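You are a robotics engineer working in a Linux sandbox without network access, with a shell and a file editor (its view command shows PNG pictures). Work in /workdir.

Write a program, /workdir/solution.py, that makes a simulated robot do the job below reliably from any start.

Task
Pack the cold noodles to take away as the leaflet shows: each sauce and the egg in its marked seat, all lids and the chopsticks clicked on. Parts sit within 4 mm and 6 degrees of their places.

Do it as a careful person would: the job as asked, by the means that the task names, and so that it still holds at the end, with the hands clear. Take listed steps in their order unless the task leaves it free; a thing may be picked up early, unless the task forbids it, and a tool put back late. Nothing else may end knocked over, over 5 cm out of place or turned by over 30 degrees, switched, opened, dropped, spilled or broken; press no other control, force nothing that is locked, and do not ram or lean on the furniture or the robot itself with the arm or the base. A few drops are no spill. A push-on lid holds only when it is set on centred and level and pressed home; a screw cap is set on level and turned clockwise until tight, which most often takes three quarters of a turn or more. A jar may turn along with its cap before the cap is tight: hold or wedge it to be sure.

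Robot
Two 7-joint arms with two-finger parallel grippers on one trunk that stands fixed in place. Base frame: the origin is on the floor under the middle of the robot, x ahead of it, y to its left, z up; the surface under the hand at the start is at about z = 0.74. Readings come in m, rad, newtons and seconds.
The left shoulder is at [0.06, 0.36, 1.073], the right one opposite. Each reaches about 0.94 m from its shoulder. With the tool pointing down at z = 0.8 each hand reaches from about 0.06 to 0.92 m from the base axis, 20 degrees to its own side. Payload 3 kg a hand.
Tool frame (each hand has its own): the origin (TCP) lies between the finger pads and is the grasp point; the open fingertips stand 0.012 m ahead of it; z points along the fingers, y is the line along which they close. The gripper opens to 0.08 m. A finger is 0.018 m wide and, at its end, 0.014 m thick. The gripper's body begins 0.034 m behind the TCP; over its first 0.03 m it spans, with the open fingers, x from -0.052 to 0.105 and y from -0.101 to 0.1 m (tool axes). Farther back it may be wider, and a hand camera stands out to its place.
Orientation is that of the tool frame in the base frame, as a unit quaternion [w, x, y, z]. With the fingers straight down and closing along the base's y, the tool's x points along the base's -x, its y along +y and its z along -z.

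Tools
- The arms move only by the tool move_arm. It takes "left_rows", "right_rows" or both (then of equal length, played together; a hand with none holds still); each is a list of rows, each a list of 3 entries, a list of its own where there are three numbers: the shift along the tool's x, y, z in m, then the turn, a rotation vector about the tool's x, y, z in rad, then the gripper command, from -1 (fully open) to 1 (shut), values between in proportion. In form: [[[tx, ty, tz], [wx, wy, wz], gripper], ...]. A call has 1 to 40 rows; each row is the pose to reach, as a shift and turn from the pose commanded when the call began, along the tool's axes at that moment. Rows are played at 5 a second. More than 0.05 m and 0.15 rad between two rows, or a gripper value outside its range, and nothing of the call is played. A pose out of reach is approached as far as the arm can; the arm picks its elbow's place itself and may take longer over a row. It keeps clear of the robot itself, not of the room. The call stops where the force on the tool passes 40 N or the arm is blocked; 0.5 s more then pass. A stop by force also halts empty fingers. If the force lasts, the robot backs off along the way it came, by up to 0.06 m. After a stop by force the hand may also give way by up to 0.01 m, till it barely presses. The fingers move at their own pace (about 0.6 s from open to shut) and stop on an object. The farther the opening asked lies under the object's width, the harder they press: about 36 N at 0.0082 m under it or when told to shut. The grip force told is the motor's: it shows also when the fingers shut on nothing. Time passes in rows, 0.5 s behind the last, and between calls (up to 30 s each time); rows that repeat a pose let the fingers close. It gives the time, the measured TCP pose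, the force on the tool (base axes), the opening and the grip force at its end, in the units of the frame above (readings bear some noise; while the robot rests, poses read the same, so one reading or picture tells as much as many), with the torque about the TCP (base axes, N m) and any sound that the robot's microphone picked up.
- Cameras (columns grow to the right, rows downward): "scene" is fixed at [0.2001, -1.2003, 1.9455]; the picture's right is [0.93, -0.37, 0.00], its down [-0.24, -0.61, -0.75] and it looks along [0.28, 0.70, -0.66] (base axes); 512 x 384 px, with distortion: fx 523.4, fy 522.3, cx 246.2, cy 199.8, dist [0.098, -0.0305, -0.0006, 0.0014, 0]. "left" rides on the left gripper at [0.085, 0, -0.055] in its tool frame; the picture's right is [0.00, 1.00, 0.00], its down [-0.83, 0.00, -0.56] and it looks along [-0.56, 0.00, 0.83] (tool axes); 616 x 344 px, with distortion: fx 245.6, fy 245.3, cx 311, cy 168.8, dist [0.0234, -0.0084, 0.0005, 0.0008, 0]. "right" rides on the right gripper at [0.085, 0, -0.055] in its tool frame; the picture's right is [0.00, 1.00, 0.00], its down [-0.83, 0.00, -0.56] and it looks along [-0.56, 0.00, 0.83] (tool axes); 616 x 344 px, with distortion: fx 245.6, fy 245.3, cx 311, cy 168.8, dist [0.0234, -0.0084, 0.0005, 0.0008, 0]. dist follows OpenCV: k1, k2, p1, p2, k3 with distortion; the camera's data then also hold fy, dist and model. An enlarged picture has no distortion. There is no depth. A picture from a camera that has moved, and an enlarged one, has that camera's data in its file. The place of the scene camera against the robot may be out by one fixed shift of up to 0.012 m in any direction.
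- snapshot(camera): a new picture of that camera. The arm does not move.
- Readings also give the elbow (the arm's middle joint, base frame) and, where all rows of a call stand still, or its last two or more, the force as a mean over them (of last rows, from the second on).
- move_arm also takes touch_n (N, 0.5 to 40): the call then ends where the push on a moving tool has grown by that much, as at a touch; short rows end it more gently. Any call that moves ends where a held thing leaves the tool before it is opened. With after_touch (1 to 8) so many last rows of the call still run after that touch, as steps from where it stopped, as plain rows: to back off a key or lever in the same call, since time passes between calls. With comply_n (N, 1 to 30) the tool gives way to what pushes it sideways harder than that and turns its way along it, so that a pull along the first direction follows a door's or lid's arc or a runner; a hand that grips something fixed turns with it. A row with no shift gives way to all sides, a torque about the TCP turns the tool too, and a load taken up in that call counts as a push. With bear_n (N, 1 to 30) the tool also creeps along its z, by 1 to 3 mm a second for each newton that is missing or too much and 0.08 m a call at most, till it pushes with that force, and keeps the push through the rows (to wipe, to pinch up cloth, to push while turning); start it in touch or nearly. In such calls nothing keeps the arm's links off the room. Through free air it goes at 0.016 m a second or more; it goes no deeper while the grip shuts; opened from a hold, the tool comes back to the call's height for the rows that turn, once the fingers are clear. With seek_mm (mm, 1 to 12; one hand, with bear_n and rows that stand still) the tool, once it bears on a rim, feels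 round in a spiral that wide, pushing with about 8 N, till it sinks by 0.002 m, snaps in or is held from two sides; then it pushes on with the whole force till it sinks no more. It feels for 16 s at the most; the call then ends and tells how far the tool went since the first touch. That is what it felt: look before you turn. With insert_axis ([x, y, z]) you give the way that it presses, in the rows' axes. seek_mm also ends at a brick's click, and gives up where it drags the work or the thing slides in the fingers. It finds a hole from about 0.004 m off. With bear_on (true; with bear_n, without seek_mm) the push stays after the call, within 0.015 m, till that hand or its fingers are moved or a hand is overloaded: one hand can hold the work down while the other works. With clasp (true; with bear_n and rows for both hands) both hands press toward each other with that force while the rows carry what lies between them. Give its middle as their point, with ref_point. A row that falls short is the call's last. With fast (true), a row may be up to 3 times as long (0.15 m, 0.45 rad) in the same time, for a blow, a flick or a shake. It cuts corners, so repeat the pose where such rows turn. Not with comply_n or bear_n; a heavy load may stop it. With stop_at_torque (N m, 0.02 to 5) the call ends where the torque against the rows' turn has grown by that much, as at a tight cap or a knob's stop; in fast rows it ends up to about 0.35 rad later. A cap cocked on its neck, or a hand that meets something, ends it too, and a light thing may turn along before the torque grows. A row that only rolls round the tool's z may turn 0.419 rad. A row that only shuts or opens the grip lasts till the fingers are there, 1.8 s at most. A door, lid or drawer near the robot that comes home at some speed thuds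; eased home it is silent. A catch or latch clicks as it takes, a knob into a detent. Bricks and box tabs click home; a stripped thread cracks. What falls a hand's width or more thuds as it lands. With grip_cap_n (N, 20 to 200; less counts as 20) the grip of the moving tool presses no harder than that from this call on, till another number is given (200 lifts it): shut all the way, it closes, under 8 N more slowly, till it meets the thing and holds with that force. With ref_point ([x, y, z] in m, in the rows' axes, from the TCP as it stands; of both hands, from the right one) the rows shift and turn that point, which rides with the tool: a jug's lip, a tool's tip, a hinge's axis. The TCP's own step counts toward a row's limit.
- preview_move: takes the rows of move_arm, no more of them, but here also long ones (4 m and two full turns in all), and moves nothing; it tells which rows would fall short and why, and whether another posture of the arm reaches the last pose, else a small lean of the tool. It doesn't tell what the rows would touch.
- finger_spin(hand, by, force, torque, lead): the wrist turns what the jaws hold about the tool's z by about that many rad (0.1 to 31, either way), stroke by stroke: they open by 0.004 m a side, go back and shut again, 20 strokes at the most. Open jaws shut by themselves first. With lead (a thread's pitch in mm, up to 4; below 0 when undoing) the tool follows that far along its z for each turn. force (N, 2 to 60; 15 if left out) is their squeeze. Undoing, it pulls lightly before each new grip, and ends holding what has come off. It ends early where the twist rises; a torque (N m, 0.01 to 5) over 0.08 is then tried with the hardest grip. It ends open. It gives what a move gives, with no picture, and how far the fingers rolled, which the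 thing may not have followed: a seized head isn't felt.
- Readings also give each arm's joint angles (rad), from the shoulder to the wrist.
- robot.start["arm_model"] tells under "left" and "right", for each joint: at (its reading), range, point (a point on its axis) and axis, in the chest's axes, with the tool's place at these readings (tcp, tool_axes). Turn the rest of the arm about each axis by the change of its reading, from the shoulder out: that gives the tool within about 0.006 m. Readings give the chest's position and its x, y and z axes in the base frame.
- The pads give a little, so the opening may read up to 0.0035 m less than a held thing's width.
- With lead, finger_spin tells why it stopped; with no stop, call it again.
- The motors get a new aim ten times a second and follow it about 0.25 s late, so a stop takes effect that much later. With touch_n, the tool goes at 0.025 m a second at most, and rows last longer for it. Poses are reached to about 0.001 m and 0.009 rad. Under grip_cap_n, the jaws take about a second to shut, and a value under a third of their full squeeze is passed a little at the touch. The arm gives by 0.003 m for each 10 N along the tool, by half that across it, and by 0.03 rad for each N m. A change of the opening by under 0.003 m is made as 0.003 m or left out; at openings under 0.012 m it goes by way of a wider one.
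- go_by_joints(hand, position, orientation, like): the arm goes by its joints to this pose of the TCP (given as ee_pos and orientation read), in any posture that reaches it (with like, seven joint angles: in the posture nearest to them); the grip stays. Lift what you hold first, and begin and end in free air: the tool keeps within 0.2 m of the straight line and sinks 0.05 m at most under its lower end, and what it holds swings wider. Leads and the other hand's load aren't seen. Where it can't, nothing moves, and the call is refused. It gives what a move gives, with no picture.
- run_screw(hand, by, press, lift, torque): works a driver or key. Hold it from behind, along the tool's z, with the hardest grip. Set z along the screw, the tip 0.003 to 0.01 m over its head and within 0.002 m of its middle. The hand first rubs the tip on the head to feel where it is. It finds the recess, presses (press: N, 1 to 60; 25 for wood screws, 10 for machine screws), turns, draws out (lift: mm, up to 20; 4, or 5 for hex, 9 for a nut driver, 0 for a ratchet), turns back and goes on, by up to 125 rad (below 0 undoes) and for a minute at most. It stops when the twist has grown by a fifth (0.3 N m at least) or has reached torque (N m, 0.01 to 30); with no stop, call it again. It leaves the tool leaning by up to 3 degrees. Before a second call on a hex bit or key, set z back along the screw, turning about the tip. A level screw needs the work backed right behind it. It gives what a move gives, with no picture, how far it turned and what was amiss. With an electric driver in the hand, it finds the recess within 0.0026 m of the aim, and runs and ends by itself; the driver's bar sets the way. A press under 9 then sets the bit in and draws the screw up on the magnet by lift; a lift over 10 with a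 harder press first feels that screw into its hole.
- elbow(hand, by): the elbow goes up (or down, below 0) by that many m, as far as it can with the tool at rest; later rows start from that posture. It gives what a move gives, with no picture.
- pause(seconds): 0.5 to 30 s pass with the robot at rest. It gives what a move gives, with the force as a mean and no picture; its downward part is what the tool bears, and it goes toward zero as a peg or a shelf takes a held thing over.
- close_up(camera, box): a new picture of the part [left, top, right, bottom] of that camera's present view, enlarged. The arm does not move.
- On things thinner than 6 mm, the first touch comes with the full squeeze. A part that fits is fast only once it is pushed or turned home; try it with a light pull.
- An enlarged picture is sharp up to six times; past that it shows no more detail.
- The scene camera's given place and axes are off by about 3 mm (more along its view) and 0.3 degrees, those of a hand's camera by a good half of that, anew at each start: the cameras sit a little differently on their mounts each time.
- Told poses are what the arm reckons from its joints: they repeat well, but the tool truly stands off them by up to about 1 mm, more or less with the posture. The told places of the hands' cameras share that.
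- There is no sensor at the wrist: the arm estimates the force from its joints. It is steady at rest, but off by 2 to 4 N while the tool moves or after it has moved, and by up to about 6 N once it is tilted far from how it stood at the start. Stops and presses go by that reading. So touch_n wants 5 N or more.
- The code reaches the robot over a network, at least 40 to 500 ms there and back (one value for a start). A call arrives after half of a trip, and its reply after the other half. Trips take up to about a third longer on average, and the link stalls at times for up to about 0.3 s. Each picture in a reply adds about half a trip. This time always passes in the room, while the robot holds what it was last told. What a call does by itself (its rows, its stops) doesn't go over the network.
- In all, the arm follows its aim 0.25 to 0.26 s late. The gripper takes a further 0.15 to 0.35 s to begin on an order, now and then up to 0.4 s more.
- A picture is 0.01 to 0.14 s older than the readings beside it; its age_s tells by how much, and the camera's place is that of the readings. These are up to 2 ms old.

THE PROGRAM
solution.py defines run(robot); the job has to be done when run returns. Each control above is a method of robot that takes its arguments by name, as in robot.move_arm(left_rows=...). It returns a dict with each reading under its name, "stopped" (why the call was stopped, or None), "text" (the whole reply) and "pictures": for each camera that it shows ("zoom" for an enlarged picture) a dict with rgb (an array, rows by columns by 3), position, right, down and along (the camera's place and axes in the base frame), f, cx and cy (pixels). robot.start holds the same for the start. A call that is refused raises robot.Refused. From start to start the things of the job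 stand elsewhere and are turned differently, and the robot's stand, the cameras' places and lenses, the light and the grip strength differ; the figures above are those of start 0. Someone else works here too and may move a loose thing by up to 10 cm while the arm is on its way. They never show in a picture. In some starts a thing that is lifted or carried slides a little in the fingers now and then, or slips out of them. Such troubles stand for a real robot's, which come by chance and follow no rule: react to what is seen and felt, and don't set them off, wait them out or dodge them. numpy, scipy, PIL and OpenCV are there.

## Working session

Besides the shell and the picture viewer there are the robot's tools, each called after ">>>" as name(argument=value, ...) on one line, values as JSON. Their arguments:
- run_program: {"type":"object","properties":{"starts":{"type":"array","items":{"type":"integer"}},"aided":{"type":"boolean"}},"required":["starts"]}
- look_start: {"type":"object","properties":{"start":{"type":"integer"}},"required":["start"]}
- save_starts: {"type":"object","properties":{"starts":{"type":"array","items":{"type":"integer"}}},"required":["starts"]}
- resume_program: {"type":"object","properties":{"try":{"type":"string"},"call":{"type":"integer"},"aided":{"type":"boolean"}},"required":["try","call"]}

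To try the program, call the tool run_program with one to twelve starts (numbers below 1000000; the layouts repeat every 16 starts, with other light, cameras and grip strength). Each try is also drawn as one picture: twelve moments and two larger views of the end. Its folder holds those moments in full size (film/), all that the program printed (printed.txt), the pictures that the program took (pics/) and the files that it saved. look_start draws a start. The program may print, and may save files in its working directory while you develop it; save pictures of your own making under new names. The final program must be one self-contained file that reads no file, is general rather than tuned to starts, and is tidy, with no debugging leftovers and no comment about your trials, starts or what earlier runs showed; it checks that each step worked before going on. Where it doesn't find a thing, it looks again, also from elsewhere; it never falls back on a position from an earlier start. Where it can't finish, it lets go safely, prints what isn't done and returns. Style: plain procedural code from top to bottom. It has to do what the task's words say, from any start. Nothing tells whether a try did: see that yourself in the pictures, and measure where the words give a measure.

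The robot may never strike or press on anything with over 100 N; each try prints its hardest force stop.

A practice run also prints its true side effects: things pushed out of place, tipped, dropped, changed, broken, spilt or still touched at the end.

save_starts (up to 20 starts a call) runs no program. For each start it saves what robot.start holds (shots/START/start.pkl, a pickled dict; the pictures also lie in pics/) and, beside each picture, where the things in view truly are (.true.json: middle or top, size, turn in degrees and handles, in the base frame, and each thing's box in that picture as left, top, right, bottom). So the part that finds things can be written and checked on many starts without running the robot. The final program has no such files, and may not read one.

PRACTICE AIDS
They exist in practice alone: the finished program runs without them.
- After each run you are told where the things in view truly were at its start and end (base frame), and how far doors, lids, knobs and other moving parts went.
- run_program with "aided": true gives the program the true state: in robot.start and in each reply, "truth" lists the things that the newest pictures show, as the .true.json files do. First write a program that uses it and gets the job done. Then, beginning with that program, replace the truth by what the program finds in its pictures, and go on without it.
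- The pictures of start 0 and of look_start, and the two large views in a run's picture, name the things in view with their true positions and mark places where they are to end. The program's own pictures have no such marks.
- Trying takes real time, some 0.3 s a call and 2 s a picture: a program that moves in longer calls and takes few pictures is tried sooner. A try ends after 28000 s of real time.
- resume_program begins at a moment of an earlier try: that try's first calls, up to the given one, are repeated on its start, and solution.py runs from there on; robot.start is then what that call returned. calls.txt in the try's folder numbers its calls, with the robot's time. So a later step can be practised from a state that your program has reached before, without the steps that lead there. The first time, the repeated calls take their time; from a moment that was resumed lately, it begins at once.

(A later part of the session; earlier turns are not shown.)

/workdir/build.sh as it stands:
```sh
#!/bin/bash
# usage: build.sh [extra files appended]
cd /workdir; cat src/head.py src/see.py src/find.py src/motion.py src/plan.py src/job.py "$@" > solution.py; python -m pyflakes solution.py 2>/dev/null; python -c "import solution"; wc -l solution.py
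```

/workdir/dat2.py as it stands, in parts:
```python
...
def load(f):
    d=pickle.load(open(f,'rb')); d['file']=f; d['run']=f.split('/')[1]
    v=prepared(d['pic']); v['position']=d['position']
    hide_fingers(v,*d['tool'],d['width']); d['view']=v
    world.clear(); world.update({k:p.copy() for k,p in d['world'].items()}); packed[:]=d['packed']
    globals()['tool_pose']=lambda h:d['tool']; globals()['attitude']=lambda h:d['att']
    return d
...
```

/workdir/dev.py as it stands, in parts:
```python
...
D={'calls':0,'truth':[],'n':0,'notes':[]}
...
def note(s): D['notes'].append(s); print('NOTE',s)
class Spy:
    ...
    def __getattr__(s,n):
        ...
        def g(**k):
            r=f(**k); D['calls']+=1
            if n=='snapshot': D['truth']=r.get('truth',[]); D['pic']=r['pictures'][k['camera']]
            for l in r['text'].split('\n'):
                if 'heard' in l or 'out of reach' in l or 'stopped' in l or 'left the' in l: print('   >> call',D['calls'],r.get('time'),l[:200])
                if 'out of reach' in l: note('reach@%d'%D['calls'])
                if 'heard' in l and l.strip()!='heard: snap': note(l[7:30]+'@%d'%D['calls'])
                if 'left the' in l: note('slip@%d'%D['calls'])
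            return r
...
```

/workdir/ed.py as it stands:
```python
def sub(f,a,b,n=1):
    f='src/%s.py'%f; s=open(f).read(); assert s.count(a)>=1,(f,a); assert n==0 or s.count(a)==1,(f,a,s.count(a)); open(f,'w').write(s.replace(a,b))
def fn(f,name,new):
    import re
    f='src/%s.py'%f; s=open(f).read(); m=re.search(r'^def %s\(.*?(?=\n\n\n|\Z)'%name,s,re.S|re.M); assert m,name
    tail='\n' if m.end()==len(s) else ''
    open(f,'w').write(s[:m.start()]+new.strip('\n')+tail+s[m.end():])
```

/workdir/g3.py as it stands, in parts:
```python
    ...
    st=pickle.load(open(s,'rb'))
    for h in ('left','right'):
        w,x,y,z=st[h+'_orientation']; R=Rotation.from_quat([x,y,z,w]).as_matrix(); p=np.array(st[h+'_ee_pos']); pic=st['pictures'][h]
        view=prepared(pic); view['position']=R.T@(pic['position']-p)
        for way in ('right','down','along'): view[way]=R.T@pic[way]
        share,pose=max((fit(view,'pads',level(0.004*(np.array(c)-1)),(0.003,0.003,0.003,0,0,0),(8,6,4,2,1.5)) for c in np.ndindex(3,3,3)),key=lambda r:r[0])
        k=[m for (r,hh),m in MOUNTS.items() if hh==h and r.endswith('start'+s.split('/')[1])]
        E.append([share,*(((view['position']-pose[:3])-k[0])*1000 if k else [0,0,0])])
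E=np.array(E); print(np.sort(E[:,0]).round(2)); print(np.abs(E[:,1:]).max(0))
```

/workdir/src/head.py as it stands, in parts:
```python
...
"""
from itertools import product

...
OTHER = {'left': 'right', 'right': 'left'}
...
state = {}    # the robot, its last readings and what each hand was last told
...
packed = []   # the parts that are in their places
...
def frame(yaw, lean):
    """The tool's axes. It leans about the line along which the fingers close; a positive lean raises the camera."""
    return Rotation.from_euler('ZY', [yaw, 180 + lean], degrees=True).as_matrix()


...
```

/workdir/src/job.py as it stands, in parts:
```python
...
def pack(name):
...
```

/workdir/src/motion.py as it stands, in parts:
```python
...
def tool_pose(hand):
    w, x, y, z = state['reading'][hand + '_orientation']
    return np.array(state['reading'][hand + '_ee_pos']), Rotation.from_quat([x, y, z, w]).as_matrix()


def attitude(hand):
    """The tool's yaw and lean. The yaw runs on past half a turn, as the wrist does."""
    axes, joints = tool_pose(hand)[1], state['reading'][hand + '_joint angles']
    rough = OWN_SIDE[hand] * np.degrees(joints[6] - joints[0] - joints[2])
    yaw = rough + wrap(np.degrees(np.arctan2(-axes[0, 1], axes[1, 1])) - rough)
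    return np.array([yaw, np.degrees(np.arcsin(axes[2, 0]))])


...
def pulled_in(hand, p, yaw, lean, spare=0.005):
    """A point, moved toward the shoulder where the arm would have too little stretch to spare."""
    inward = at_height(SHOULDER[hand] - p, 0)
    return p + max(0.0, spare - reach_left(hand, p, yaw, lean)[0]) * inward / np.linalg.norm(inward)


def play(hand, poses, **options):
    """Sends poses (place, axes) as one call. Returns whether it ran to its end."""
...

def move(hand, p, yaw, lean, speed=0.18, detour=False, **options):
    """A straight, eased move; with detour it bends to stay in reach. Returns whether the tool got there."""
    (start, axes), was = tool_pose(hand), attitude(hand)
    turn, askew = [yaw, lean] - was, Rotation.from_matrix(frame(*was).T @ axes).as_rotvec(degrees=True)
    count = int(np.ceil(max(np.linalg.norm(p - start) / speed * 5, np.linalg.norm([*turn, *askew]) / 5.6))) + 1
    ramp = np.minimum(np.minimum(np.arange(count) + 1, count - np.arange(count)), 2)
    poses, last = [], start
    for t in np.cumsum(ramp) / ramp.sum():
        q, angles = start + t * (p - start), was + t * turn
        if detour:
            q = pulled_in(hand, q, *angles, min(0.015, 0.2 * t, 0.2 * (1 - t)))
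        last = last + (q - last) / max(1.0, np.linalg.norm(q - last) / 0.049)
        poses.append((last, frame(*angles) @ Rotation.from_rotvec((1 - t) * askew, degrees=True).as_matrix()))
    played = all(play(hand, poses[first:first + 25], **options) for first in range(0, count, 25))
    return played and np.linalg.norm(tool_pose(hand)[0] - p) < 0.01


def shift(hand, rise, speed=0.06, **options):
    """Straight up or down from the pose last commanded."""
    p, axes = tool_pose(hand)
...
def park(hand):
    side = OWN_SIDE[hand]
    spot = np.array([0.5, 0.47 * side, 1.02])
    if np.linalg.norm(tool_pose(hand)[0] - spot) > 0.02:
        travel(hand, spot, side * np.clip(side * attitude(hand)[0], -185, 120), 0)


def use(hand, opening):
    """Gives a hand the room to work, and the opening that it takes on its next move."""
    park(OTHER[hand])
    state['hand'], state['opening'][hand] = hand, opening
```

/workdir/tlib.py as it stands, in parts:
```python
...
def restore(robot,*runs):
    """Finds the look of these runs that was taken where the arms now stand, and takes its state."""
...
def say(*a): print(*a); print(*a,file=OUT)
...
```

>>> resume_program(try="042_start147", call=211, aided=true)

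```text
start 147: the program ran to its end; ended at 454 s after 15 calls; force stops 0; side effects: none; picture: runs/043_start147/film.png
truly, at the start (base frame, m): takeaway bowl middle [0.793, 0.04, 0.771], turned -92.0 degrees; sauce insert middle [0.64, 0.279, 0.748], turned -98.0 degrees; chilli oil cup middle [0.827, -0.165, 0.755], turned -112.0 degrees; vinegar cup middle [0.702, -0.254, 0.755], turned -129.0 degrees; sesame paste cup middle [0.753, -0.135, 0.755], turned -82.0 degrees; tea egg middle [0.909, -0.097, 0.771], turned -91.0 degrees; cup lid middle [0.606, -0.084, 0.744], turned -96.0 degrees; cup lid middle [0.635, -0.175, 0.744], turned -80.0 degrees; cup lid middle [0.591, -0.286, 0.744], turned -75.0 degrees; dome lid middle [0.868, 0.246, 0.775], turned -120.0 degrees; chopstick pack middle [0.624, 0.056, 0.757], turned -84.0 degrees; chopstick rest middle [0.625, 0.051, 0.746], turned -84.0 degrees
truly, at the end (base frame, m): takeaway bowl middle [0.793, 0.04, 0.771], turned -92.0 degrees; sauce insert middle [0.795, 0.041, 0.8], turned -90.0 degrees; chilli oil cup middle [0.824, 0.071, 0.811], turned -174.0 degrees; vinegar cup middle [0.824, 0.011, 0.811], turned 30.0 degrees; sesame paste cup middle [0.765, 0.071, 0.811], turned -16.0 degrees; tea egg middle [0.764, 0.012, 0.823], turned -95.0 degrees; cup lid middle [0.824, 0.071, 0.826], turned -116.0 degrees; cup lid middle [0.824, 0.011, 0.826], turned 176.0 degrees; cup lid middle [0.765, 0.071, 0.824], turned -21.0 degrees; dome lid middle [0.868, 0.246, 0.775], turned -120.0 degrees; chopstick pack middle [0.624, 0.056, 0.757], turned -84.0 degrees; leaflet middle [1.109, 0.151, 0.873], turned -91.0 degrees; chopstick rest middle [0.625, 0.051, 0.746], turned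 -84.0 degrees; egg stand middle [0.906, -0.097, 0.747], turned -91.0 degrees
restored /workdir/runs/042_start147/038_go_over.pk 0.0002
[0.8538 0.2506 0.8626] [-209.3273    4.6421] [-2.845 -1.087  2.831  0.951  0.349  1.072 -3.653] [ 0.021 11.251 60.014]
left 1.33 [-210.    5.] [-180.    5.]
left 1.35 [-210.   10.] [-180.   10.]
left 1.51 [-210.   15.] [-180.   15.]
-200 5 0 True [-200.4    5.2] [-0.7  1.2 -0.3] [-2.775 -1.094  2.709  0.977  0.468  1.063 -3.545] [ 0.023 21.038 58.767] []
-200 5 -0.03 True [-199.9    5.2] [-0.3 -0.2  0.3] [-2.717 -1.182  2.587  0.948  0.607  1.059 -3.576] [ 0.022 20.988 56.634] []
-205 5 -0.03 True [-205.3    4.6] [-0.1  0.2 -0.7] [-2.758 -1.173  2.658  0.929  0.532  1.061 -3.641] [ 0.022 15.651 56.884] []
-210 5 -0.03 True [-209.3    5.1] [ 1.2 -1.8  0.4] [-2.854 -1.136  2.854  0.935  0.337  1.025 -3.648] [ 0.021 10.33  57.218] []
-200 15 -0.03 True [-200.6   15.2] [-1.3  1.3  0.2] [-2.78  -1.018  2.805  1.23   0.522  0.716 -3.646] [ 0.053 17.738 38.024] []
-205 15 -0.03 True [-202.9   14.6] [ 0.4 -0.2 -0. ] [-2.817 -1.018  2.859  1.213  0.438  0.717 -3.639] [ 0.051 11.201 38.769] []
-210 15 -0.03 True [-203.7   14.2] [ 1.2 -2.1  0.5] [-2.819 -1.026  2.859  1.192  0.431  0.737 -3.646] [ 0.05   4.807 39.75 ] ['left hand out of reach, approached as far as the arm can: row 2 (row 2: joint 3, 7 at its end (1 is at the shoulder); short by 0.002 m and 0.087 rad)']
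-210 25 -0.03 True [-203.6   14.7] [ 2.6 -3.1  0.6] [-2.813 -1.026  2.855  1.196  0.433  0.721 -3.646] [ 0.072 -6.692 25.604] ['left hand out of reach, approached as far as the arm can: row 2 (row 2: joint 3, 7 at its end (1 is at the shoulder); short by 0.003 m and 0.105 rad)']
-210 0 -0.03 True [-210.     0.2] [ 0.  -0.1  0.4] [-2.836 -1.253  2.737  0.721  0.405  1.215 -3.639] [ 0.005 11.847 68.878] []
-190 0 0 True [-189.8    0. ] [ 0.3 -0.1 -0.5] [-2.752 -1.281  2.459  0.684  0.677  1.321 -3.348] [ 0.006 31.847 70.839] []
packed 8 t=453 cpu=0 | ins2.2 chi0.8 vin0.8 ses0.4 lid0.0 lid0.0 lid0.0 egg1.5 !!dom219.2 dz-57 y-30 !!cho309.3 dz-102 y36 | reach@7; reach@8; reach@11; CRASH y", line 1085, in g
    r=f(**k); D['calls']+=1
           ~~~~~~~~~~~~^^
Refused: row 1 steps farther than a row can; nothing moved
```

```bash
cd /workdir; cat ed.py; python - <<'E'
import json,glob,numpy as np
R={}
for s in range(16):
    T={}
    for c in ['scene','left','right']:
        for t in json.load(open(f'shots/{s}/pics/000_{c}.true.json'))['things']: T[(t['name'],tuple(t['centre']))]=t
    L=sorted([t for t in T.values() if t['name']=='cup lid'],key=lambda t:-t['centre'][1])
    for i,t in enumerate(L): t['name']='lid%d'%i
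    for t in T.values(): R.setdefault(t['name'],[]).append([*t['centre'][:2],t['yaw']])
np.set_printoptions(suppress=True,precision=3,linewidth=200)
for k,v in R.items():
    v=np.array(v); print(k,len(v),v.min(0),v.max(0))
for k in ('dome lid','chopstick pack','sauce insert','takeaway bowl','tea egg'): print(k,np.array(R[k]).T)
E
```

```text
def sub(f,a,b,n=1):
    f='src/%s.py'%f; s=open(f).read(); assert s.count(a)>=1,(f,a); assert n==0 or s.count(a)==1,(f,a,s.count(a)); open(f,'w').write(s.replace(a,b))
def fn(f,name,new):
    import re
    f='src/%s.py'%f; s=open(f).read(); m=re.search(r'^def %s\(.*?(?=\n\n\n|\Z)'%name,s,re.S|re.M); assert m,name
    tail='\n' if m.end()==len(s) else ''
    open(f,'w').write(s[:m.start()]+new.strip('\n')+tail+s[m.end():])
takeaway bowl 16 [   0.732    0.034 -112.   ] [  0.793   0.085 -76.   ]
sauce insert 16 [   0.626    0.252 -105.   ] [  0.695   0.293 -67.   ]
chilli oil cup 16 [   0.686   -0.208 -114.   ] [  0.827  -0.055 -59.   ]
vinegar cup 16 [   0.689   -0.299 -129.   ] [  0.846  -0.222 -53.   ]
sesame paste cup 16 [   0.688   -0.135 -108.   ] [  0.756  -0.059 -80.   ]
tea egg 16 [   0.794   -0.168 -124.   ] [  0.909  -0.086 -56.   ]
lid0 16 [   0.575   -0.098 -102.   ] [  0.644  -0.081 -70.   ]
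lid1 16 [  0.575  -0.185 -97.   ] [  0.642  -0.163 -73.   ]
lid2 16 [   0.591   -0.321 -129.   ] [  0.701  -0.251 -58.   ]
dome lid 16 [   0.826    0.229 -120.   ] [  0.872   0.317 -75.   ]
chopstick pack 16 [   0.571    0.046 -121.   ] [  0.65    0.066 -81.   ]
chopstick rest 16 [   0.571    0.041 -121.   ] [  0.65    0.061 -81.   ]
egg stand 7 [   0.798   -0.168 -106.   ] [  0.819  -0.086 -56.   ]
dome lid [[   0.872    0.835    0.834    0.868    0.831    0.831    0.829    0.826    0.864    0.841    0.871    0.83     0.847    0.827    0.839    0.827]
 [   0.302    0.276    0.289    0.246    0.317    0.269    0.271    0.248    0.294    0.3      0.297    0.287    0.282    0.229    0.275    0.279]
 [ -85.     -79.     -97.    -120.     -95.     -91.     -85.     -93.     -77.     -87.     -75.     -85.     -93.     -88.     -84.     -89.   ]]
chopstick pack [[   0.593    0.585    0.571    0.624    0.607    0.601    0.603    0.597    0.594    0.605    0.63     0.597    0.65     0.617    0.596    0.636]
 [   0.057    0.065    0.063    0.056    0.056    0.055    0.065    0.056    0.059    0.066    0.06     0.066    0.052    0.046    0.052    0.055]
 [-105.     -81.     -92.     -84.     -86.     -90.     -90.     -81.     -99.     -99.    -102.     -84.     -90.    -121.     -85.    -100.   ]]
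sauce insert [[   0.695    0.643    0.636    0.64     0.64     0.644    0.644    0.637    0.659    0.641    0.666    0.629    0.661    0.639    0.659    0.626]
 [   0.259    0.253    0.282    0.279    0.261    0.274    0.275    0.284    0.268    0.285    0.293    0.256    0.269    0.255    0.252    0.255]
 [ -88.     -93.    -100.     -98.     -97.     -93.     -81.     -93.     -67.     -77.    -105.     -90.     -79.     -99.     -94.     -95.   ]]
takeaway bowl [[   0.752    0.76     0.789    0.793    0.79     0.742    0.732    0.786    0.761    0.775    0.778    0.759    0.778    0.787    0.742    0.774]
 [   0.051    0.061    0.053    0.04     0.034    0.063    0.04     0.043    0.045    0.078    0.06     0.061    0.085    0.034    0.052    0.056]
 [-103.    -107.    -101.     -92.     -87.    -112.     -91.     -90.    -101.     -85.     -89.     -79.     -91.     -89.     -76.     -93.   ]]
tea egg [[   0.804    0.813    0.813    0.909    0.806    0.794    0.863    0.863    0.815    0.801    0.8      0.798    0.804    0.811    0.804    0.819]
 [  -0.086   -0.099   -0.168   -0.097   -0.167   -0.091   -0.125   -0.132   -0.126   -0.087   -0.143   -0.101   -0.168   -0.109   -0.098   -0.147]
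 [ -90.     -75.     -75.     -91.     -93.     -74.     -86.     -70.     -88.    -104.     -63.    -106.     -57.    -124.     -62.     -56.   ]]
```

```bash
cd /workdir; cp -r src old/src_042; python - <<'E'
from ed import *
fn('motion','move','''
def move(hand, p, yaw, lean, speed=0.18, detour=False, **options):
    """A straight, eased move; with detour it bends to stay in reach. Returns whether the tool got there."""
    (start, axes), was = tool_pose(hand), attitude(hand)
    turn, askew = [yaw, lean] - was, Rotation.from_matrix(frame(*was).T @ axes).as_rotvec(degrees=True)
    count = int(np.ceil(max(np.linalg.norm(p - start) / speed * 5, np.linalg.norm([*turn, *askew]) / 5.6))) + 1
    if count > 28:
        midway = pulled_in(hand, (start + p) / 2, *(was + turn / 2), 0.015) if detour else (start + p) / 2
        return all(move(hand, *stop, speed, detour, **options) for stop in ((midway, *(was + turn / 2)), (p, yaw, lean)))
    ramp = np.minimum(np.minimum(np.arange(count) + 1, count - np.arange(count)), 2)
    poses, last = [], start
    for t in np.cumsum(ramp) / ramp.sum():
        q, angles = start + t * (p - start), was + t * turn
        if detour:
            q = pulled_in(hand, q, *angles, min(0.015, 0.2 * t, 0.2 * (1 - t)))
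        last = last + (q - last) / max(1.0, np.linalg.norm(q - last) / 0.049)
        poses.append((last, frame(*angles) @ Rotation.from_rotvec((1 - t) * askew, degrees=True).as_matrix()))
    return play(hand, poses, **options) and np.linalg.norm(tool_pose(hand)[0] - p) < 0.01
''')
fn('motion','use','''
def use(hand, opening):
    """Gives a hand the room to work, and the opening that it takes on its next move."""
    park(OTHER[hand])
    state['hand'], state['opening'][hand] = hand, opening
    if abs(state['reading'][hand + '_joint angles'][0]) > np.pi / 2:
        untwist(hand)
''')
sub('motion','''def use(hand''','''def untwist(hand):
    """An upright upper arm may spin half a turn round itself, which costs reach. This turns it back."""
    park(hand)
    p, orientation, joints = (state['reading'][hand + key] for key in ('_ee_pos', '_orientation', '_joint angles'))
    with suppress(state['robot'].Refused):
        state['reading'] = state['robot'].go_by_joints(hand=hand, position=p, orientation=orientation,
                                                       like=[0, -joints[1], 0, *joints[3:]])


def use(hand''')
sub('head','from itertools import product','from contextlib import suppress\nfrom itertools import product')
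s=open('dev.py').read()
s=s.replace("            for l in r['text'].split('\\n'):","""            for h in ('left','right'):
                J=r.get(h+'_joint angles')
                if J is not None:
                    fl=abs(J[0])>1.57
                    if fl!=D.get(h,False): note('%s%s@%d'%('flip' if fl else 'unflip',h[0],D['calls'])); print('   joints',np.round(J,2),r[h+'_ee_pos'],'from',D.get(h+'J'))
                    D[h]=fl; D[h+'J']=np.round([*J,*r[h+'_ee_pos']],2)
            for l in r['text'].split('\\n'):""",1)
open('dev.py','w').write(s)
E
cat > tq.py <<'E'

exec(open('/workdir/tlib.py').read())
def _test(robot):
    hand=restore(robot,'042_start147')
    J=lambda:np.round(state['reading']['left_joint angles'],3)
    p,ax=tool_pose(hand); say(p,attitude(hand),J())
    use('left',0.05); say(tool_pose(hand)[0],attitude(hand),J(),state['reading']['text'][:600])
    pack('dome'); packed.append('dome') if 'dome' not in packed else 0; pack('chopsticks')
E
./build.sh dev.py tq.py
```

```text
1182 solution.py
```

>>> resume_program(try="042_start147", call=211, aided=true)

```text
start 147: the program ran to its end; ended at 535 s after 55 calls; force stops 0; side effects: none; picture: runs/044_start147/film.png
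truly, at the start (base frame, m): takeaway bowl middle [0.793, 0.04, 0.771], turned -92.0 degrees; sauce insert middle [0.64, 0.279, 0.748], turned -98.0 degrees; chilli oil cup middle [0.827, -0.165, 0.755], turned -112.0 degrees; vinegar cup middle [0.702, -0.254, 0.755], turned -129.0 degrees; sesame paste cup middle [0.753, -0.135, 0.755], turned -82.0 degrees; tea egg middle [0.909, -0.097, 0.771], turned -91.0 degrees; cup lid middle [0.606, -0.084, 0.744], turned -96.0 degrees; cup lid middle [0.635, -0.175, 0.744], turned -80.0 degrees; cup lid middle [0.591, -0.286, 0.744], turned -75.0 degrees; dome lid middle [0.868, 0.246, 0.775], turned -120.0 degrees; chopstick pack middle [0.624, 0.056, 0.757], turned -84.0 degrees; chopstick rest middle [0.625, 0.051, 0.746], turned -84.0 degrees
truly, at the end (base frame, m): takeaway bowl middle [0.795, 0.04, 0.771], turned -92.0 degrees; sauce insert middle [0.797, 0.041, 0.8], turned -90.0 degrees; chilli oil cup middle [0.826, 0.07, 0.811], turned -174.0 degrees; vinegar cup middle [0.826, 0.011, 0.811], turned 29.0 degrees; sesame paste cup middle [0.767, 0.071, 0.811], turned -16.0 degrees; tea egg middle [0.767, 0.012, 0.823], turned -95.0 degrees; cup lid middle [0.826, 0.07, 0.826], turned -116.0 degrees; cup lid middle [0.826, 0.011, 0.826], turned 176.0 degrees; cup lid middle [0.767, 0.071, 0.824], turned -21.0 degrees; dome lid middle [0.795, 0.04, 0.832], turned -90.0 degrees; chopstick pack middle [0.795, 0.04, 0.86], turned -90.0 degrees; chopstick rest middle [0.624, 0.051, 0.746], turned -84.0 degrees; egg stand middle [0.906, -0.097, 0.747], turned -91.0 degrees; leaflet middle [1.109, 0.151, 0.873], turned -91.0 degrees
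restored /workdir/runs/042_start147/047_go_over.pk 0.0004
[0.8536 0.2507 0.8624] [-209.3262    4.7529] [-2.845 -1.087  2.831  0.951  0.349  1.072 -3.653]
[0.5005 0.4693 1.0188] [-185.1583    0.    ] [ 0.047 -0.222 -0.284  2.452 -0.079  0.904 -3.414] time: 445.6
left_ee_pos: [0.5005, 0.4693, 1.0188]
left_orientation: [0.0, 0.999, -0.045, 0.0]
left_contact_force: [-0.3, -1.2, 1.3]
left_moment: [0.26, -0.18, 0.12]
left_grip_width: 0.0491
left_finger_force: 0.0
left_joint angles: [0.047, -0.222, -0.284, 2.452, -0.079, 0.904, -3.414]
left_elbow: [0.069, 0.383, 1.399]
right_ee_pos: [0.4998, -0.4694, 1.0219]
right_orientation: [0.003, 0.867, 0.498, 0.0]
right_contact_force: [0.5, 1.1, -0.8]
right_moment: [0.02, 0.17, 0.18]
right_grip_width: 0.0482
right_finger_force: 0.1
right_joint angles: [0.3, -0.258, -0.534, 2.452, -0.169, 0.915, 1.984]
righ
packed 10 t=534 cpu=2 | ins2.2 chi1.0 vin0.8 ses0.4 lid0.0 lid0.0 lid0.0 egg0.8 dom0.0 cho0.0 | flipl@1; unflipl@3
```

```bash
cd /workdir; ./build.sh dev.py
```

```text
1174 solution.py
```

>>> run_program(starts=[152,153,154,155,156,157,158,159,160,161,162,163], aided=true)

```text
start 152: the program ran to its end; ended at 424 s after 248 calls; force stops 0; side effects: none; picture: runs/045_start152/film.png
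truly, at the start (base frame, m): takeaway bowl middle [0.761, 0.045, 0.771], turned -101.0 degrees; sauce insert middle [0.659, 0.268, 0.748], turned -67.0 degrees; chilli oil cup middle [0.726, -0.16, 0.755], turned -98.0 degrees; vinegar cup middle [0.782, -0.236, 0.755], turned -61.0 degrees; sesame paste cup middle [0.739, -0.091, 0.755], turned -89.0 degrees; tea egg middle [0.815, -0.126, 0.771], turned -88.0 degrees; cup lid middle [0.588, -0.089, 0.744], turned -95.0 degrees; cup lid middle [0.642, -0.18, 0.744], turned -73.0 degrees; cup lid middle [0.633, -0.279, 0.744], turned -86.0 degrees; dome lid middle [0.864, 0.294, 0.775], turned -77.0 degrees; chopstick pack middle [0.594, 0.059, 0.757], turned -99.0 degrees; chopstick rest middle [0.593, 0.055, 0.746], turned -99.0 degrees; egg stand middle [0.815, -0.126, 0.747], turned -88.0 degrees
truly, at the end (base frame, m): takeaway bowl middle [0.762, 0.045, 0.771], turned -101.0 degrees; sauce insert middle [0.763, 0.045, 0.8], turned -90.0 degrees; chilli oil cup middle [0.792, 0.074, 0.811], turned 39.0 degrees; vinegar cup middle [0.793, 0.015, 0.811], turned 95.0 degrees; sesame paste cup middle [0.734, 0.075, 0.811], turned 144.0 degrees; tea egg middle [0.733, 0.015, 0.823], turned -13.0 degrees; cup lid middle [0.793, 0.074, 0.826], turned -124.0 degrees; cup lid middle [0.793, 0.015, 0.824], turned 179.0 degrees; cup lid middle [0.734, 0.075, 0.824], turned -30.0 degrees; dome lid middle [0.762, 0.045, 0.831], turned -90.0 degrees; chopstick pack middle [0.762, 0.043, 0.859], turned -89.0 degrees
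packed 10 t=424 cpu=20 | ins1.0 chi1.0 vin0.4 ses0.8 lid1.0 lid0.0 lid0.0 egg0.4 dom0.0 cho2.0 | thud@113; slip@113; set_down(vinegar lid)@113; survey(vinegar lid)@113; flipr@186; unflipr@214

start 153: the program ran to its end; ended at 597 s after 281 calls; force stops 0; side effects: none; picture: runs/045_start153/film.png
truly, at the start (base frame, m): takeaway bowl middle [0.775, 0.078, 0.771], turned -85.0 degrees; sauce insert middle [0.641, 0.285, 0.748], turned -77.0 degrees; chilli oil cup middle [0.775, -0.178, 0.755], turned -103.0 degrees; vinegar cup middle [0.76, -0.256, 0.755], turned -77.0 degrees; sesame paste cup middle [0.694, -0.076, 0.755], turned -102.0 degrees; tea egg middle [0.801, -0.087, 0.771], turned -104.0 degrees; cup lid middle [0.607, -0.088, 0.744], turned -70.0 degrees; cup lid middle [0.599, -0.165, 0.744], turned -84.0 degrees; cup lid middle [0.68, -0.321, 0.744], turned -77.0 degrees; dome lid middle [0.841, 0.3, 0.775], turned -87.0 degrees; chopstick pack middle [0.605, 0.066, 0.757], turned -99.0 degrees; chopstick rest middle [0.604, 0.061, 0.746], turned -99.0 degrees; egg stand middle [0.801, -0.087, 0.747], turned -104.0 degrees
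truly, at the end (base frame, m): takeaway bowl middle [0.775, 0.078, 0.771], turned -85.0 degrees; sauce insert middle [0.777, 0.078, 0.8], turned -90.0 degrees; vinegar cup middle [0.805, 0.05, 0.811], turned 38.0 degrees; sesame paste cup middle [0.747, 0.109, 0.811], turned -142.0 degrees; tea egg middle [0.746, 0.048, 0.823], turned -17.0 degrees; cup lid middle [0.806, 0.05, 0.826], turned 147.0 degrees; cup lid middle [0.747, 0.109, 0.826], turned -25.0 degrees; dome lid middle [0.775, 0.078, 0.831], turned -90.0 degrees; chopstick pack middle [0.775, 0.079, 0.859], turned -90.0 degrees
packed 10 t=595 cpu=21 | ins2.0 chi1.5 vin2.4 ses1.3 lid0.0 lid1.0 lid0.0 egg1.3 dom0.0 cho1.0 | thud@181; slip@181; set_down(dome)@181; survey(dome)@181; set_down(chopsticks)@222; survey(chopsticks)@228; set_down(chopsticks)@241; survey(chopsticks)@247

start 154: the program ran to its end; ended at 459 s after 254 calls; force stops 0; side effects: none; picture: runs/045_start154/film.png
truly, at the start (base frame, m): takeaway bowl middle [0.778, 0.06, 0.771], turned -89.0 degrees; sauce insert middle [0.666, 0.293, 0.748], turned -105.0 degrees; chilli oil cup middle [0.701, -0.154, 0.755], turned -93.0 degrees; vinegar cup middle [0.722, -0.237, 0.755], turned -103.0 degrees; sesame paste cup middle [0.756, -0.059, 0.755], turned -90.0 degrees; tea egg middle [0.8, -0.143, 0.771], turned -63.0 degrees; cup lid middle [0.628, -0.097, 0.744], turned -86.0 degrees; cup lid middle [0.597, -0.184, 0.744], turned -95.0 degrees; cup lid middle [0.595, -0.291, 0.744], turned -115.0 degrees; dome lid middle [0.871, 0.297, 0.775], turned -75.0 degrees; chopstick pack middle [0.63, 0.06, 0.757], turned -102.0 degrees; chopstick rest middle [0.629, 0.055, 0.746], turned -102.0 degrees
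truly, at the end (base frame, m): takeaway bowl middle [0.778, 0.06, 0.771], turned -89.0 degrees; sauce insert middle [0.78, 0.059, 0.8], turned -90.0 degrees; chilli oil cup middle [0.81, 0.089, 0.811], turned -53.0 degrees; vinegar cup middle [0.809, 0.03, 0.811], turned 65.0 degrees; sesame paste cup middle [0.75, 0.09, 0.811], turned -178.0 degrees; tea egg middle [0.75, 0.03, 0.823], turned 21.0 degrees; cup lid middle [0.81, 0.089, 0.824], turned -99.0 degrees; cup lid middle [0.809, 0.03, 0.824], turned 136.0 degrees; cup lid middle [0.75, 0.09, 0.824], turned -54.0 degrees; dome lid middle [0.778, 0.06, 0.832], turned -90.0 degrees; chopstick pack middle [0.778, 0.06, 0.86], turned -89.0 degrees
packed 10 t=459 cpu=22 | ins2.2 chi0.4 vin1.0 ses1.3 lid0.0 lid0.0 lid0.0 egg0.8 dom0.0 cho0.0 | set_down(chilli)@35; survey(chilli)@41; flipr@196; unflipr@222

start 155: the program ran to its end; ended at 441 s after 262 calls; force stops 0; side effects: none; picture: runs/045_start155/film.png
truly, at the start (base frame, m): takeaway bowl middle [0.759, 0.061, 0.771], turned -79.0 degrees; sauce insert middle [0.629, 0.256, 0.748], turned -90.0 degrees; chilli oil cup middle [0.696, -0.168, 0.755], turned -72.0 degrees; vinegar cup middle [0.824, -0.274, 0.755], turned -53.0 degrees; sesame paste cup middle [0.698, -0.08, 0.755], turned -95.0 degrees; tea egg middle [0.798, -0.101, 0.771], turned -106.0 degrees; cup lid middle [0.59, -0.094, 0.744], turned -102.0 degrees; cup lid middle [0.578, -0.176, 0.744], turned -91.0 degrees; cup lid middle [0.609, -0.277, 0.744], turned -76.0 degrees; dome lid middle [0.83, 0.287, 0.775], turned -85.0 degrees; chopstick pack middle [0.597, 0.066, 0.757], turned -84.0 degrees; chopstick rest middle [0.597, 0.061, 0.746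], turned -84.0 degrees
truly, at the end (base frame, m): takeaway bowl middle [0.761, 0.061, 0.771], turned -80.0 degrees; sauce insert middle [0.761, 0.061, 0.8], turned -90.0 degrees; chilli oil cup middle [0.79, 0.091, 0.811], turned -8.0 degrees; vinegar cup middle [0.79, 0.032, 0.811], turned 70.0 degrees; sesame paste cup middle [0.731, 0.09, 0.811], turned -135.0 degrees; tea egg middle [0.73, 0.031, 0.823], turned -18.0 degrees; cup lid middle [0.791, 0.091, 0.826], turned -102.0 degrees; cup lid middle [0.79, 0.032, 0.826], turned 117.0 degrees; cup lid middle [0.731, 0.09, 0.824], turned -20.0 degrees; dome lid middle [0.76, 0.061, 0.832], turned -90.0 degrees; chopstick pack middle [0.76, 0.06, 0.86], turned -90.0 degrees
packed 10 t=440 cpu=17 | ins0.0 chi0.8 vin1.0 ses0.8 lid1.0 lid0.0 lid0.0 egg1.3 dom1.0 cho1.0 | press_home(chopsticks)@233

start 156: the program ran to its end; ended at 525 s after 245 calls; force stops 0; side effects: none; picture: runs/045_start156/film.png
truly, at the start (base frame, m): takeaway bowl middle [0.778, 0.085, 0.771], turned -91.0 degrees; sauce insert middle [0.661, 0.269, 0.748], turned -79.0 degrees; chilli oil cup middle [0.792, -0.055, 0.755], turned -61.0 degrees; vinegar cup middle [0.689, -0.222, 0.755], turned -72.0 degrees; sesame paste cup middle [0.713, -0.122, 0.755], turned -91.0 degrees; tea egg middle [0.804, -0.168, 0.771], turned -57.0 degrees; cup lid middle [0.644, -0.09, 0.744], turned -82.0 degrees; cup lid middle [0.597, -0.168, 0.744], turned -83.0 degrees; cup lid middle [0.674, -0.316, 0.744], turned -61.0 degrees; dome lid middle [0.847, 0.282, 0.775], turned -93.0 degrees; chopstick pack middle [0.65, 0.052, 0.757], turned -90.0 degrees; chopstick rest middle [0.65, 0.047, 0.746], turned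 -90.0 degrees; egg stand middle [0.804, -0.168, 0.747], turned -57.0 degrees
truly, at the end (base frame, m): takeaway bowl middle [0.779, 0.085, 0.771], turned -91.0 degrees; sauce insert middle [0.779, 0.085, 0.8], turned -90.0 degrees; chilli oil cup middle [0.808, 0.115, 0.811], turned -95.0 degrees; vinegar cup middle [0.808, 0.055, 0.811], turned 20.0 degrees; sesame paste cup middle [0.749, 0.115, 0.811], turned -43.0 degrees; tea egg middle [0.749, 0.055, 0.823], turned 27.0 degrees; cup lid middle [0.808, 0.115, 0.826], turned -94.0 degrees; cup lid middle [0.808, 0.055, 0.824], turned 151.0 degrees; cup lid middle [0.749, 0.115, 0.824], turned -15.0 degrees; dome lid middle [0.779, 0.085, 0.831], turned -90.0 degrees; chopstick pack middle [0.779, 0.085, 0.859], turned -90.0 degrees
packed 10 t=523 cpu=27 | ins0.0 chi0.8 vin0.8 ses0.4 lid0.0 lid0.0 lid0.0 egg0.4 dom0.0 cho0.0 | go_over(insert)@11; survey(insert)@11; flipr@55; unflipr@74

start 157: the program ran to its end; ended at 458 s after 229 calls; force stops 0; side effects: none; picture: runs/045_start157/film.png
truly, at the start (base frame, m): takeaway bowl middle [0.787, 0.034, 0.771], turned -89.0 degrees; sauce insert middle [0.639, 0.255, 0.748], turned -99.0 degrees; chilli oil cup middle [0.725, -0.177, 0.755], turned -98.0 degrees; vinegar cup middle [0.706, -0.269, 0.755], turned -72.0 degrees; sesame paste cup middle [0.717, -0.104, 0.755], turned -80.0 degrees; tea egg middle [0.811, -0.109, 0.771], turned -124.0 degrees; cup lid middle [0.617, -0.097, 0.744], turned -88.0 degrees; cup lid middle [0.623, -0.183, 0.744], turned -96.0 degrees; cup lid middle [0.621, -0.285, 0.744], turned -68.0 degrees; dome lid middle [0.827, 0.229, 0.775], turned -88.0 degrees; chopstick pack middle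 [0.617, 0.046, 0.757], turned -121.0 degrees; chopstick rest middle [0.614, 0.041, 0.746], turned -121.0 degrees
truly, at the end (base frame, m): takeaway bowl middle [0.788, 0.034, 0.771], turned -89.0 degrees; sauce insert middle [0.79, 0.032, 0.8], turned -90.0 degrees; chilli oil cup middle [0.82, 0.062, 0.811], turned -30.0 degrees; vinegar cup middle [0.819, 0.003, 0.811], turned 48.0 degrees; sesame paste cup middle [0.761, 0.061, 0.811], turned -104.0 degrees; tea egg middle [0.758, 0.002, 0.823], turned -29.0 degrees; cup lid middle [0.819, 0.003, 0.824], turned 124.0 degrees; cup lid middle [0.819, 0.062, 0.826], turned -88.0 degrees; cup lid middle [0.761, 0.061, 0.824], turned -12.0 degrees; dome lid middle [0.788, 0.034, 0.832], turned -91.0 degrees; chopstick pack middle [0.788, 0.034, 0.861], turned -90.0 degrees
packed 10 t=456 cpu=15 | ins2.8 chi0.4 vin1.0 ses1.0 lid1.0 lid0.0 lid0.0 egg2.3 dom0.0 !!cho0.0 dz2 t4 |

start 158: the program ran to its end; ended at 504 s after 258 calls; force stops 0; side effects: none; picture: runs/045_start158/film.png
truly, at the start (base frame, m): takeaway bowl middle [0.742, 0.052, 0.771], turned -76.0 degrees; sauce insert middle [0.659, 0.252, 0.748], turned -94.0 degrees; chilli oil cup middle [0.7, -0.179, 0.755], turned -90.0 degrees; vinegar cup middle [0.846, -0.251, 0.755], turned -99.0 degrees; sesame paste cup middle [0.688, -0.103, 0.755], turned -81.0 degrees; tea egg middle [0.804, -0.098, 0.771], turned -62.0 degrees; cup lid middle [0.603, -0.094, 0.744], turned -91.0 degrees; cup lid middle [0.623, -0.181, 0.744], turned -83.0 degrees; cup lid middle [0.637, -0.275, 0.744], turned -106.0 degrees; dome lid middle [0.839, 0.275, 0.775], turned -84.0 degrees; chopstick pack middle [0.596, 0.052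, 0.757], turned -85.0 degrees; chopstick rest middle [0.596, 0.047, 0.746], turned -85.0 degrees; egg stand middle [0.804, -0.098, 0.747], turned -62.0 degrees
truly, at the end (base frame, m): takeaway bowl middle [0.743, 0.051, 0.771], turned -76.0 degrees; sauce insert middle [0.743, 0.051, 0.8], turned -90.0 degrees; chilli oil cup middle [0.771, 0.081, 0.811], turned -51.0 degrees; vinegar cup middle [0.773, 0.021, 0.811], turned 37.0 degrees; sesame paste cup middle [0.714, 0.081, 0.811], turned -117.0 degrees; tea egg middle [0.713, 0.02, 0.823], turned 18.0 degrees; cup lid middle [0.773, 0.021, 0.826], turned -91.0 degrees; cup lid middle [0.772, 0.08, 0.826], turned -72.0 degrees; cup lid middle [0.714, 0.081, 0.826], turned -54.0 degrees; dome lid middle [0.743, 0.051, 0.831], turned -90.0 degrees; chopstick pack middle [0.743, 0.052, 0.859], turned -89.0 degrees
packed 10 t=502 cpu=17 | ins0.0 chi1.7 vin0.4 ses0.8 lid1.4 lid0.0 lid0.0 egg1.3 dom0.0 cho1.0 | press_home(chopsticks)@229

start 159: the program ran to its end; ended at 508 s after 233 calls; force stops 0; side effects: none; picture: runs/045_start159/film.png
truly, at the start (base frame, m): takeaway bowl middle [0.774, 0.056, 0.771], turned -93.0 degrees; sauce insert middle [0.626, 0.255, 0.748], turned -95.0 degrees; chilli oil cup middle [0.709, -0.19, 0.755], turned -81.0 degrees; vinegar cup middle [0.799, -0.257, 0.755], turned -83.0 degrees; sesame paste cup middle [0.733, -0.089, 0.755], turned -108.0 degrees; tea egg middle [0.819, -0.147, 0.771], turned -56.0 degrees; cup lid middle [0.641, -0.086, 0.744], turned -88.0 degrees; cup lid middle [0.624, -0.166, 0.744], turned -96.0 degrees; cup lid middle [0.701, -0.269, 0.744], turned -88.0 degrees; dome lid middle [0.827, 0.279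, 0.775], turned -89.0 degrees; chopstick pack middle [0.636, 0.055, 0.757], turned -100.0 degrees; chopstick rest middle [0.635, 0.05, 0.746], turned -100.0 degrees; egg stand middle [0.819, -0.147, 0.747], turned -56.0 degrees
truly, at the end (base frame, m): takeaway bowl middle [0.775, 0.056, 0.771], turned -94.0 degrees; sauce insert middle [0.776, 0.057, 0.8], turned -90.0 degrees; chilli oil cup middle [0.807, 0.087, 0.811], turned -6.0 degrees; vinegar cup middle [0.806, 0.028, 0.811], turned 61.0 degrees; sesame paste cup middle [0.747, 0.089, 0.811], turned -36.0 degrees; tea egg middle [0.747, 0.028, 0.823], turned 10.0 degrees; cup lid middle [0.807, 0.087, 0.824], turned -116.0 degrees; cup lid middle [0.806, 0.028, 0.826], turned 140.0 degrees; cup lid middle [0.747, 0.089, 0.824], turned -44.0 degrees; dome lid middle [0.775, 0.056, 0.831], turned -90.0 degrees; chopstick pack middle [0.775, 0.057, 0.86], turned -89.0 degrees
packed 10 t=506 cpu=15 | ins1.4 chi1.3 vin0.8 ses2.4 lid0.0 lid0.0 lid0.0 egg1.0 dom0.0 cho1.0 | flipr@203

start 160: the program ran to its end; ended at 213 s after 70 calls; force stops 0; side effects: none; picture: runs/045_start160/film.png
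truly, at the start (base frame, m): takeaway bowl middle [0.752, 0.051, 0.771], turned -103.0 degrees; sauce insert middle [0.695, 0.259, 0.748], turned -88.0 degrees; chilli oil cup middle [0.787, -0.208, 0.755], turned -102.0 degrees; vinegar cup middle [0.694, -0.293, 0.755], turned -62.0 degrees; sesame paste cup middle [0.729, -0.102, 0.755], turned -100.0 degrees; tea egg middle [0.804, -0.086, 0.771], turned -90.0 degrees; cup lid middle [0.595, -0.081, 0.744], turned -89.0 degrees; cup lid middle [0.59, -0.163, 0.744], turned -81.0 degrees; cup lid middle [0.611, -0.277, 0.744], turned -118.0 degrees; dome lid middle [0.872, 0.302, 0.775], turned -85.0 degrees; chopstick pack middle [0.593, 0.057, 0.757], turned -105.0 degrees; chopstick rest middle [0.592, 0.052, 0.746], turned -105.0 degrees
truly, at the end (base frame, m): takeaway bowl middle [0.752, 0.051, 0.771], turned -103.0 degrees; sauce insert middle [0.752, 0.051, 0.8], turned -90.0 degrees; chilli oil cup middle [0.782, 0.082, 0.811], turned -15.0 degrees; vinegar cup middle [0.718, -0.326, 0.755], turned 122.0 degrees; sesame paste cup middle [0.729, -0.102, 0.755], turned -100.0 degrees; tea egg middle [0.804, -0.086, 0.771], turned -90.0 degrees; cup lid middle [0.595, -0.081, 0.744], turned -89.0 degrees; cup lid middle [0.59, -0.163, 0.744], turned -81.0 degrees; cup lid middle [0.611, -0.277, 0.744], turned -118.0 degrees; dome lid middle [0.872, 0.302, 0.775], turned -85.0 degrees; chopstick pack middle [0.593, 0.057, 0.757], turned -105.0 degrees
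packed 2 t=211 cpu=70 | ins0.0 chi1.3 !!vin353.1 dz-56 t180 !!ses182.8 dz-56 !!lid248.1 dz-81 !!lid117.7 dz-81 !!lid135.6 dz-81 !!egg134.9 dz-52 !!dom278.2 dz-57 y5 !!cho371.3 dz-102 y-20 | slip@52; set_down(vinegar)@52; survey(vinegar)@52

start 161: the program ran to its end; ended at 466 s after 239 calls; force stops 0; side effects: none; picture: runs/045_start161/film.png
truly, at the start (base frame, m): takeaway bowl middle [0.76, 0.061, 0.771], turned -107.0 degrees; sauce insert middle [0.643, 0.253, 0.748], turned -93.0 degrees; chilli oil cup middle [0.774, -0.184, 0.755], turned -73.0 degrees; vinegar cup middle [0.769, -0.27, 0.755], turned -105.0 degrees; sesame paste cup middle [0.727, -0.083, 0.755], turned -84.0 degrees; tea egg middle [0.813, -0.099, 0.771], turned -75.0 degrees; cup lid middle [0.58, -0.092, 0.744], turned -100.0 degrees; cup lid middle [0.604, -0.172, 0.744], turned -88.0 degrees; cup lid middle [0.688, -0.263, 0.744], turned -66.0 degrees; dome lid middle [0.835, 0.276, 0.775], turned -79.0 degrees; chopstick pack middle [0.585, 0.065, 0.757], turned -81.0 degrees; chopstick rest middle [0.585, 0.06, 0.746], turned -81.0 degrees; egg stand middle [0.813, -0.099, 0.747], turned -75.0 degrees
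truly, at the end (base frame, m): takeaway bowl middle [0.761, 0.061, 0.771], turned -107.0 degrees; sauce insert middle [0.762, 0.059, 0.8], turned -90.0 degrees; chilli oil cup middle [0.792, 0.088, 0.811], turned 39.0 degrees; vinegar cup middle [0.79, 0.028, 0.811], turned 15.0 degrees; sesame paste cup middle [0.732, 0.088, 0.811], turned -104.0 degrees; tea egg middle [0.731, 0.03, 0.823], turned -90.0 degrees; cup lid middle [0.79, 0.028, 0.824], turned 128.0 degrees; cup lid middle [0.792, 0.088, 0.826], turned -92.0 degrees; cup lid middle [0.732, 0.089, 0.826], turned -26.0 degrees; dome lid middle [0.761, 0.061, 0.831], turned -90.0 degrees; chopstick pack middle [0.761, 0.059, 0.86], turned -90.0 degrees
packed 10 t=465 cpu=18 | ins2.2 chi0.8 vin2.1 ses0.8 lid0.0 lid0.0 lid1.0 egg1.5 dom0.0 cho2.0 | pick_up(dome)@179; survey(dome)@179

start 162: the program ran to its end; ended at 427 s after 241 calls; force stops 0; side effects: none; picture: runs/045_start162/film.png
truly, at the start (base frame, m): takeaway bowl middle [0.789, 0.053, 0.771], turned -101.0 degrees; sauce insert middle [0.636, 0.282, 0.748], turned -100.0 degrees; chilli oil cup middle [0.691, -0.18, 0.755], turned -66.0 degrees; vinegar cup middle [0.714, -0.281, 0.755], turned -103.0 degrees; sesame paste cup middle [0.745, -0.089, 0.755], turned -82.0 degrees; tea egg middle [0.813, -0.168, 0.771], turned -75.0 degrees; cup lid middle [0.63, -0.098, 0.744], turned -83.0 degrees; cup lid middle [0.577, -0.174, 0.744], turned -80.0 degrees; cup lid middle [0.633, -0.307, 0.744], turned -129.0 degrees; dome lid middle [0.834, 0.289, 0.775], turned -97.0 degrees; chopstick pack middle [0.571, 0.063, 0.757], turned -92.0 degrees; chopstick rest middle [0.571, 0.058, 0.746], turned -92.0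 degrees; egg stand middle [0.813, -0.168, 0.747], turned -75.0 degrees
truly, at the end (base frame, m): takeaway bowl middle [0.79, 0.054, 0.771], turned -101.0 degrees; sauce insert middle [0.79, 0.054, 0.8], turned -90.0 degrees; chilli oil cup middle [0.82, 0.084, 0.811], turned -15.0 degrees; vinegar cup middle [0.82, 0.025, 0.811], turned 12.0 degrees; sesame paste cup middle [0.761, 0.084, 0.811], turned -10.0 degrees; tea egg middle [0.759, 0.025, 0.823], turned 13.0 degrees; cup lid middle [0.82, 0.084, 0.826], turned -91.0 degrees; cup lid middle [0.82, 0.025, 0.824], turned 163.0 degrees; cup lid middle [0.761, 0.084, 0.824], turned -72.0 degrees; dome lid middle [0.79, 0.054, 0.831], turned -90.0 degrees; chopstick pack middle [0.79, 0.053, 0.86], turned -89.0 degrees
packed 10 t=426 cpu=20 | ins0.0 chi0.4 vin0.8 ses0.8 lid0.0 lid0.0 lid0.0 egg1.5 dom0.0 cho1.0 | pick_up(insert)@13; survey(insert)@13

start 163: the program ran to its end; ended at 463 s after 239 calls; force stops 0; side effects: none; picture: runs/045_start163/film.png
truly, at the start (base frame, m): takeaway bowl middle [0.793, 0.04, 0.771], turned -92.0 degrees; sauce insert middle [0.64, 0.279, 0.748], turned -98.0 degrees; chilli oil cup middle [0.827, -0.165, 0.755], turned -112.0 degrees; vinegar cup middle [0.702, -0.254, 0.755], turned -129.0 degrees; sesame paste cup middle [0.753, -0.135, 0.755], turned -82.0 degrees; tea egg middle [0.909, -0.097, 0.771], turned -91.0 degrees; cup lid middle [0.606, -0.084, 0.744], turned -96.0 degrees; cup lid middle [0.635, -0.175, 0.744], turned -80.0 degrees; cup lid middle [0.591, -0.286, 0.744], turned -75.0 degrees; dome lid middle [0.868, 0.246, 0.775], turned -120.0 degrees; chopstick pack middle [0.624, 0.056, 0.757], turned -84.0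 degrees; chopstick rest middle [0.625, 0.051, 0.746], turned -84.0 degrees
truly, at the end (base frame, m): takeaway bowl middle [0.794, 0.04, 0.771], turned -92.0 degrees; sauce insert middle [0.795, 0.04, 0.8], turned -90.0 degrees; chilli oil cup middle [0.825, 0.07, 0.811], turned -169.0 degrees; vinegar cup middle [0.824, 0.01, 0.811], turned 31.0 degrees; sesame paste cup middle [0.765, 0.07, 0.811], turned -14.0 degrees; tea egg middle [0.765, 0.01, 0.823], turned -83.0 degrees; cup lid middle [0.825, 0.07, 0.824], turned -104.0 degrees; cup lid middle [0.824, 0.01, 0.824], turned 175.0 degrees; cup lid middle [0.765, 0.07, 0.824], turned -15.0 degrees; dome lid middle [0.794, 0.04, 0.832], turned -89.0 degrees; chopstick pack middle [0.794, 0.04, 0.86], turned -90.0 degrees
packed 10 t=462 cpu=16 | ins1.0 chi0.4 vin0.8 ses0.4 lid0.0 lid0.0 lid0.0 egg0.4 dom0.0 cho0.0 |
```

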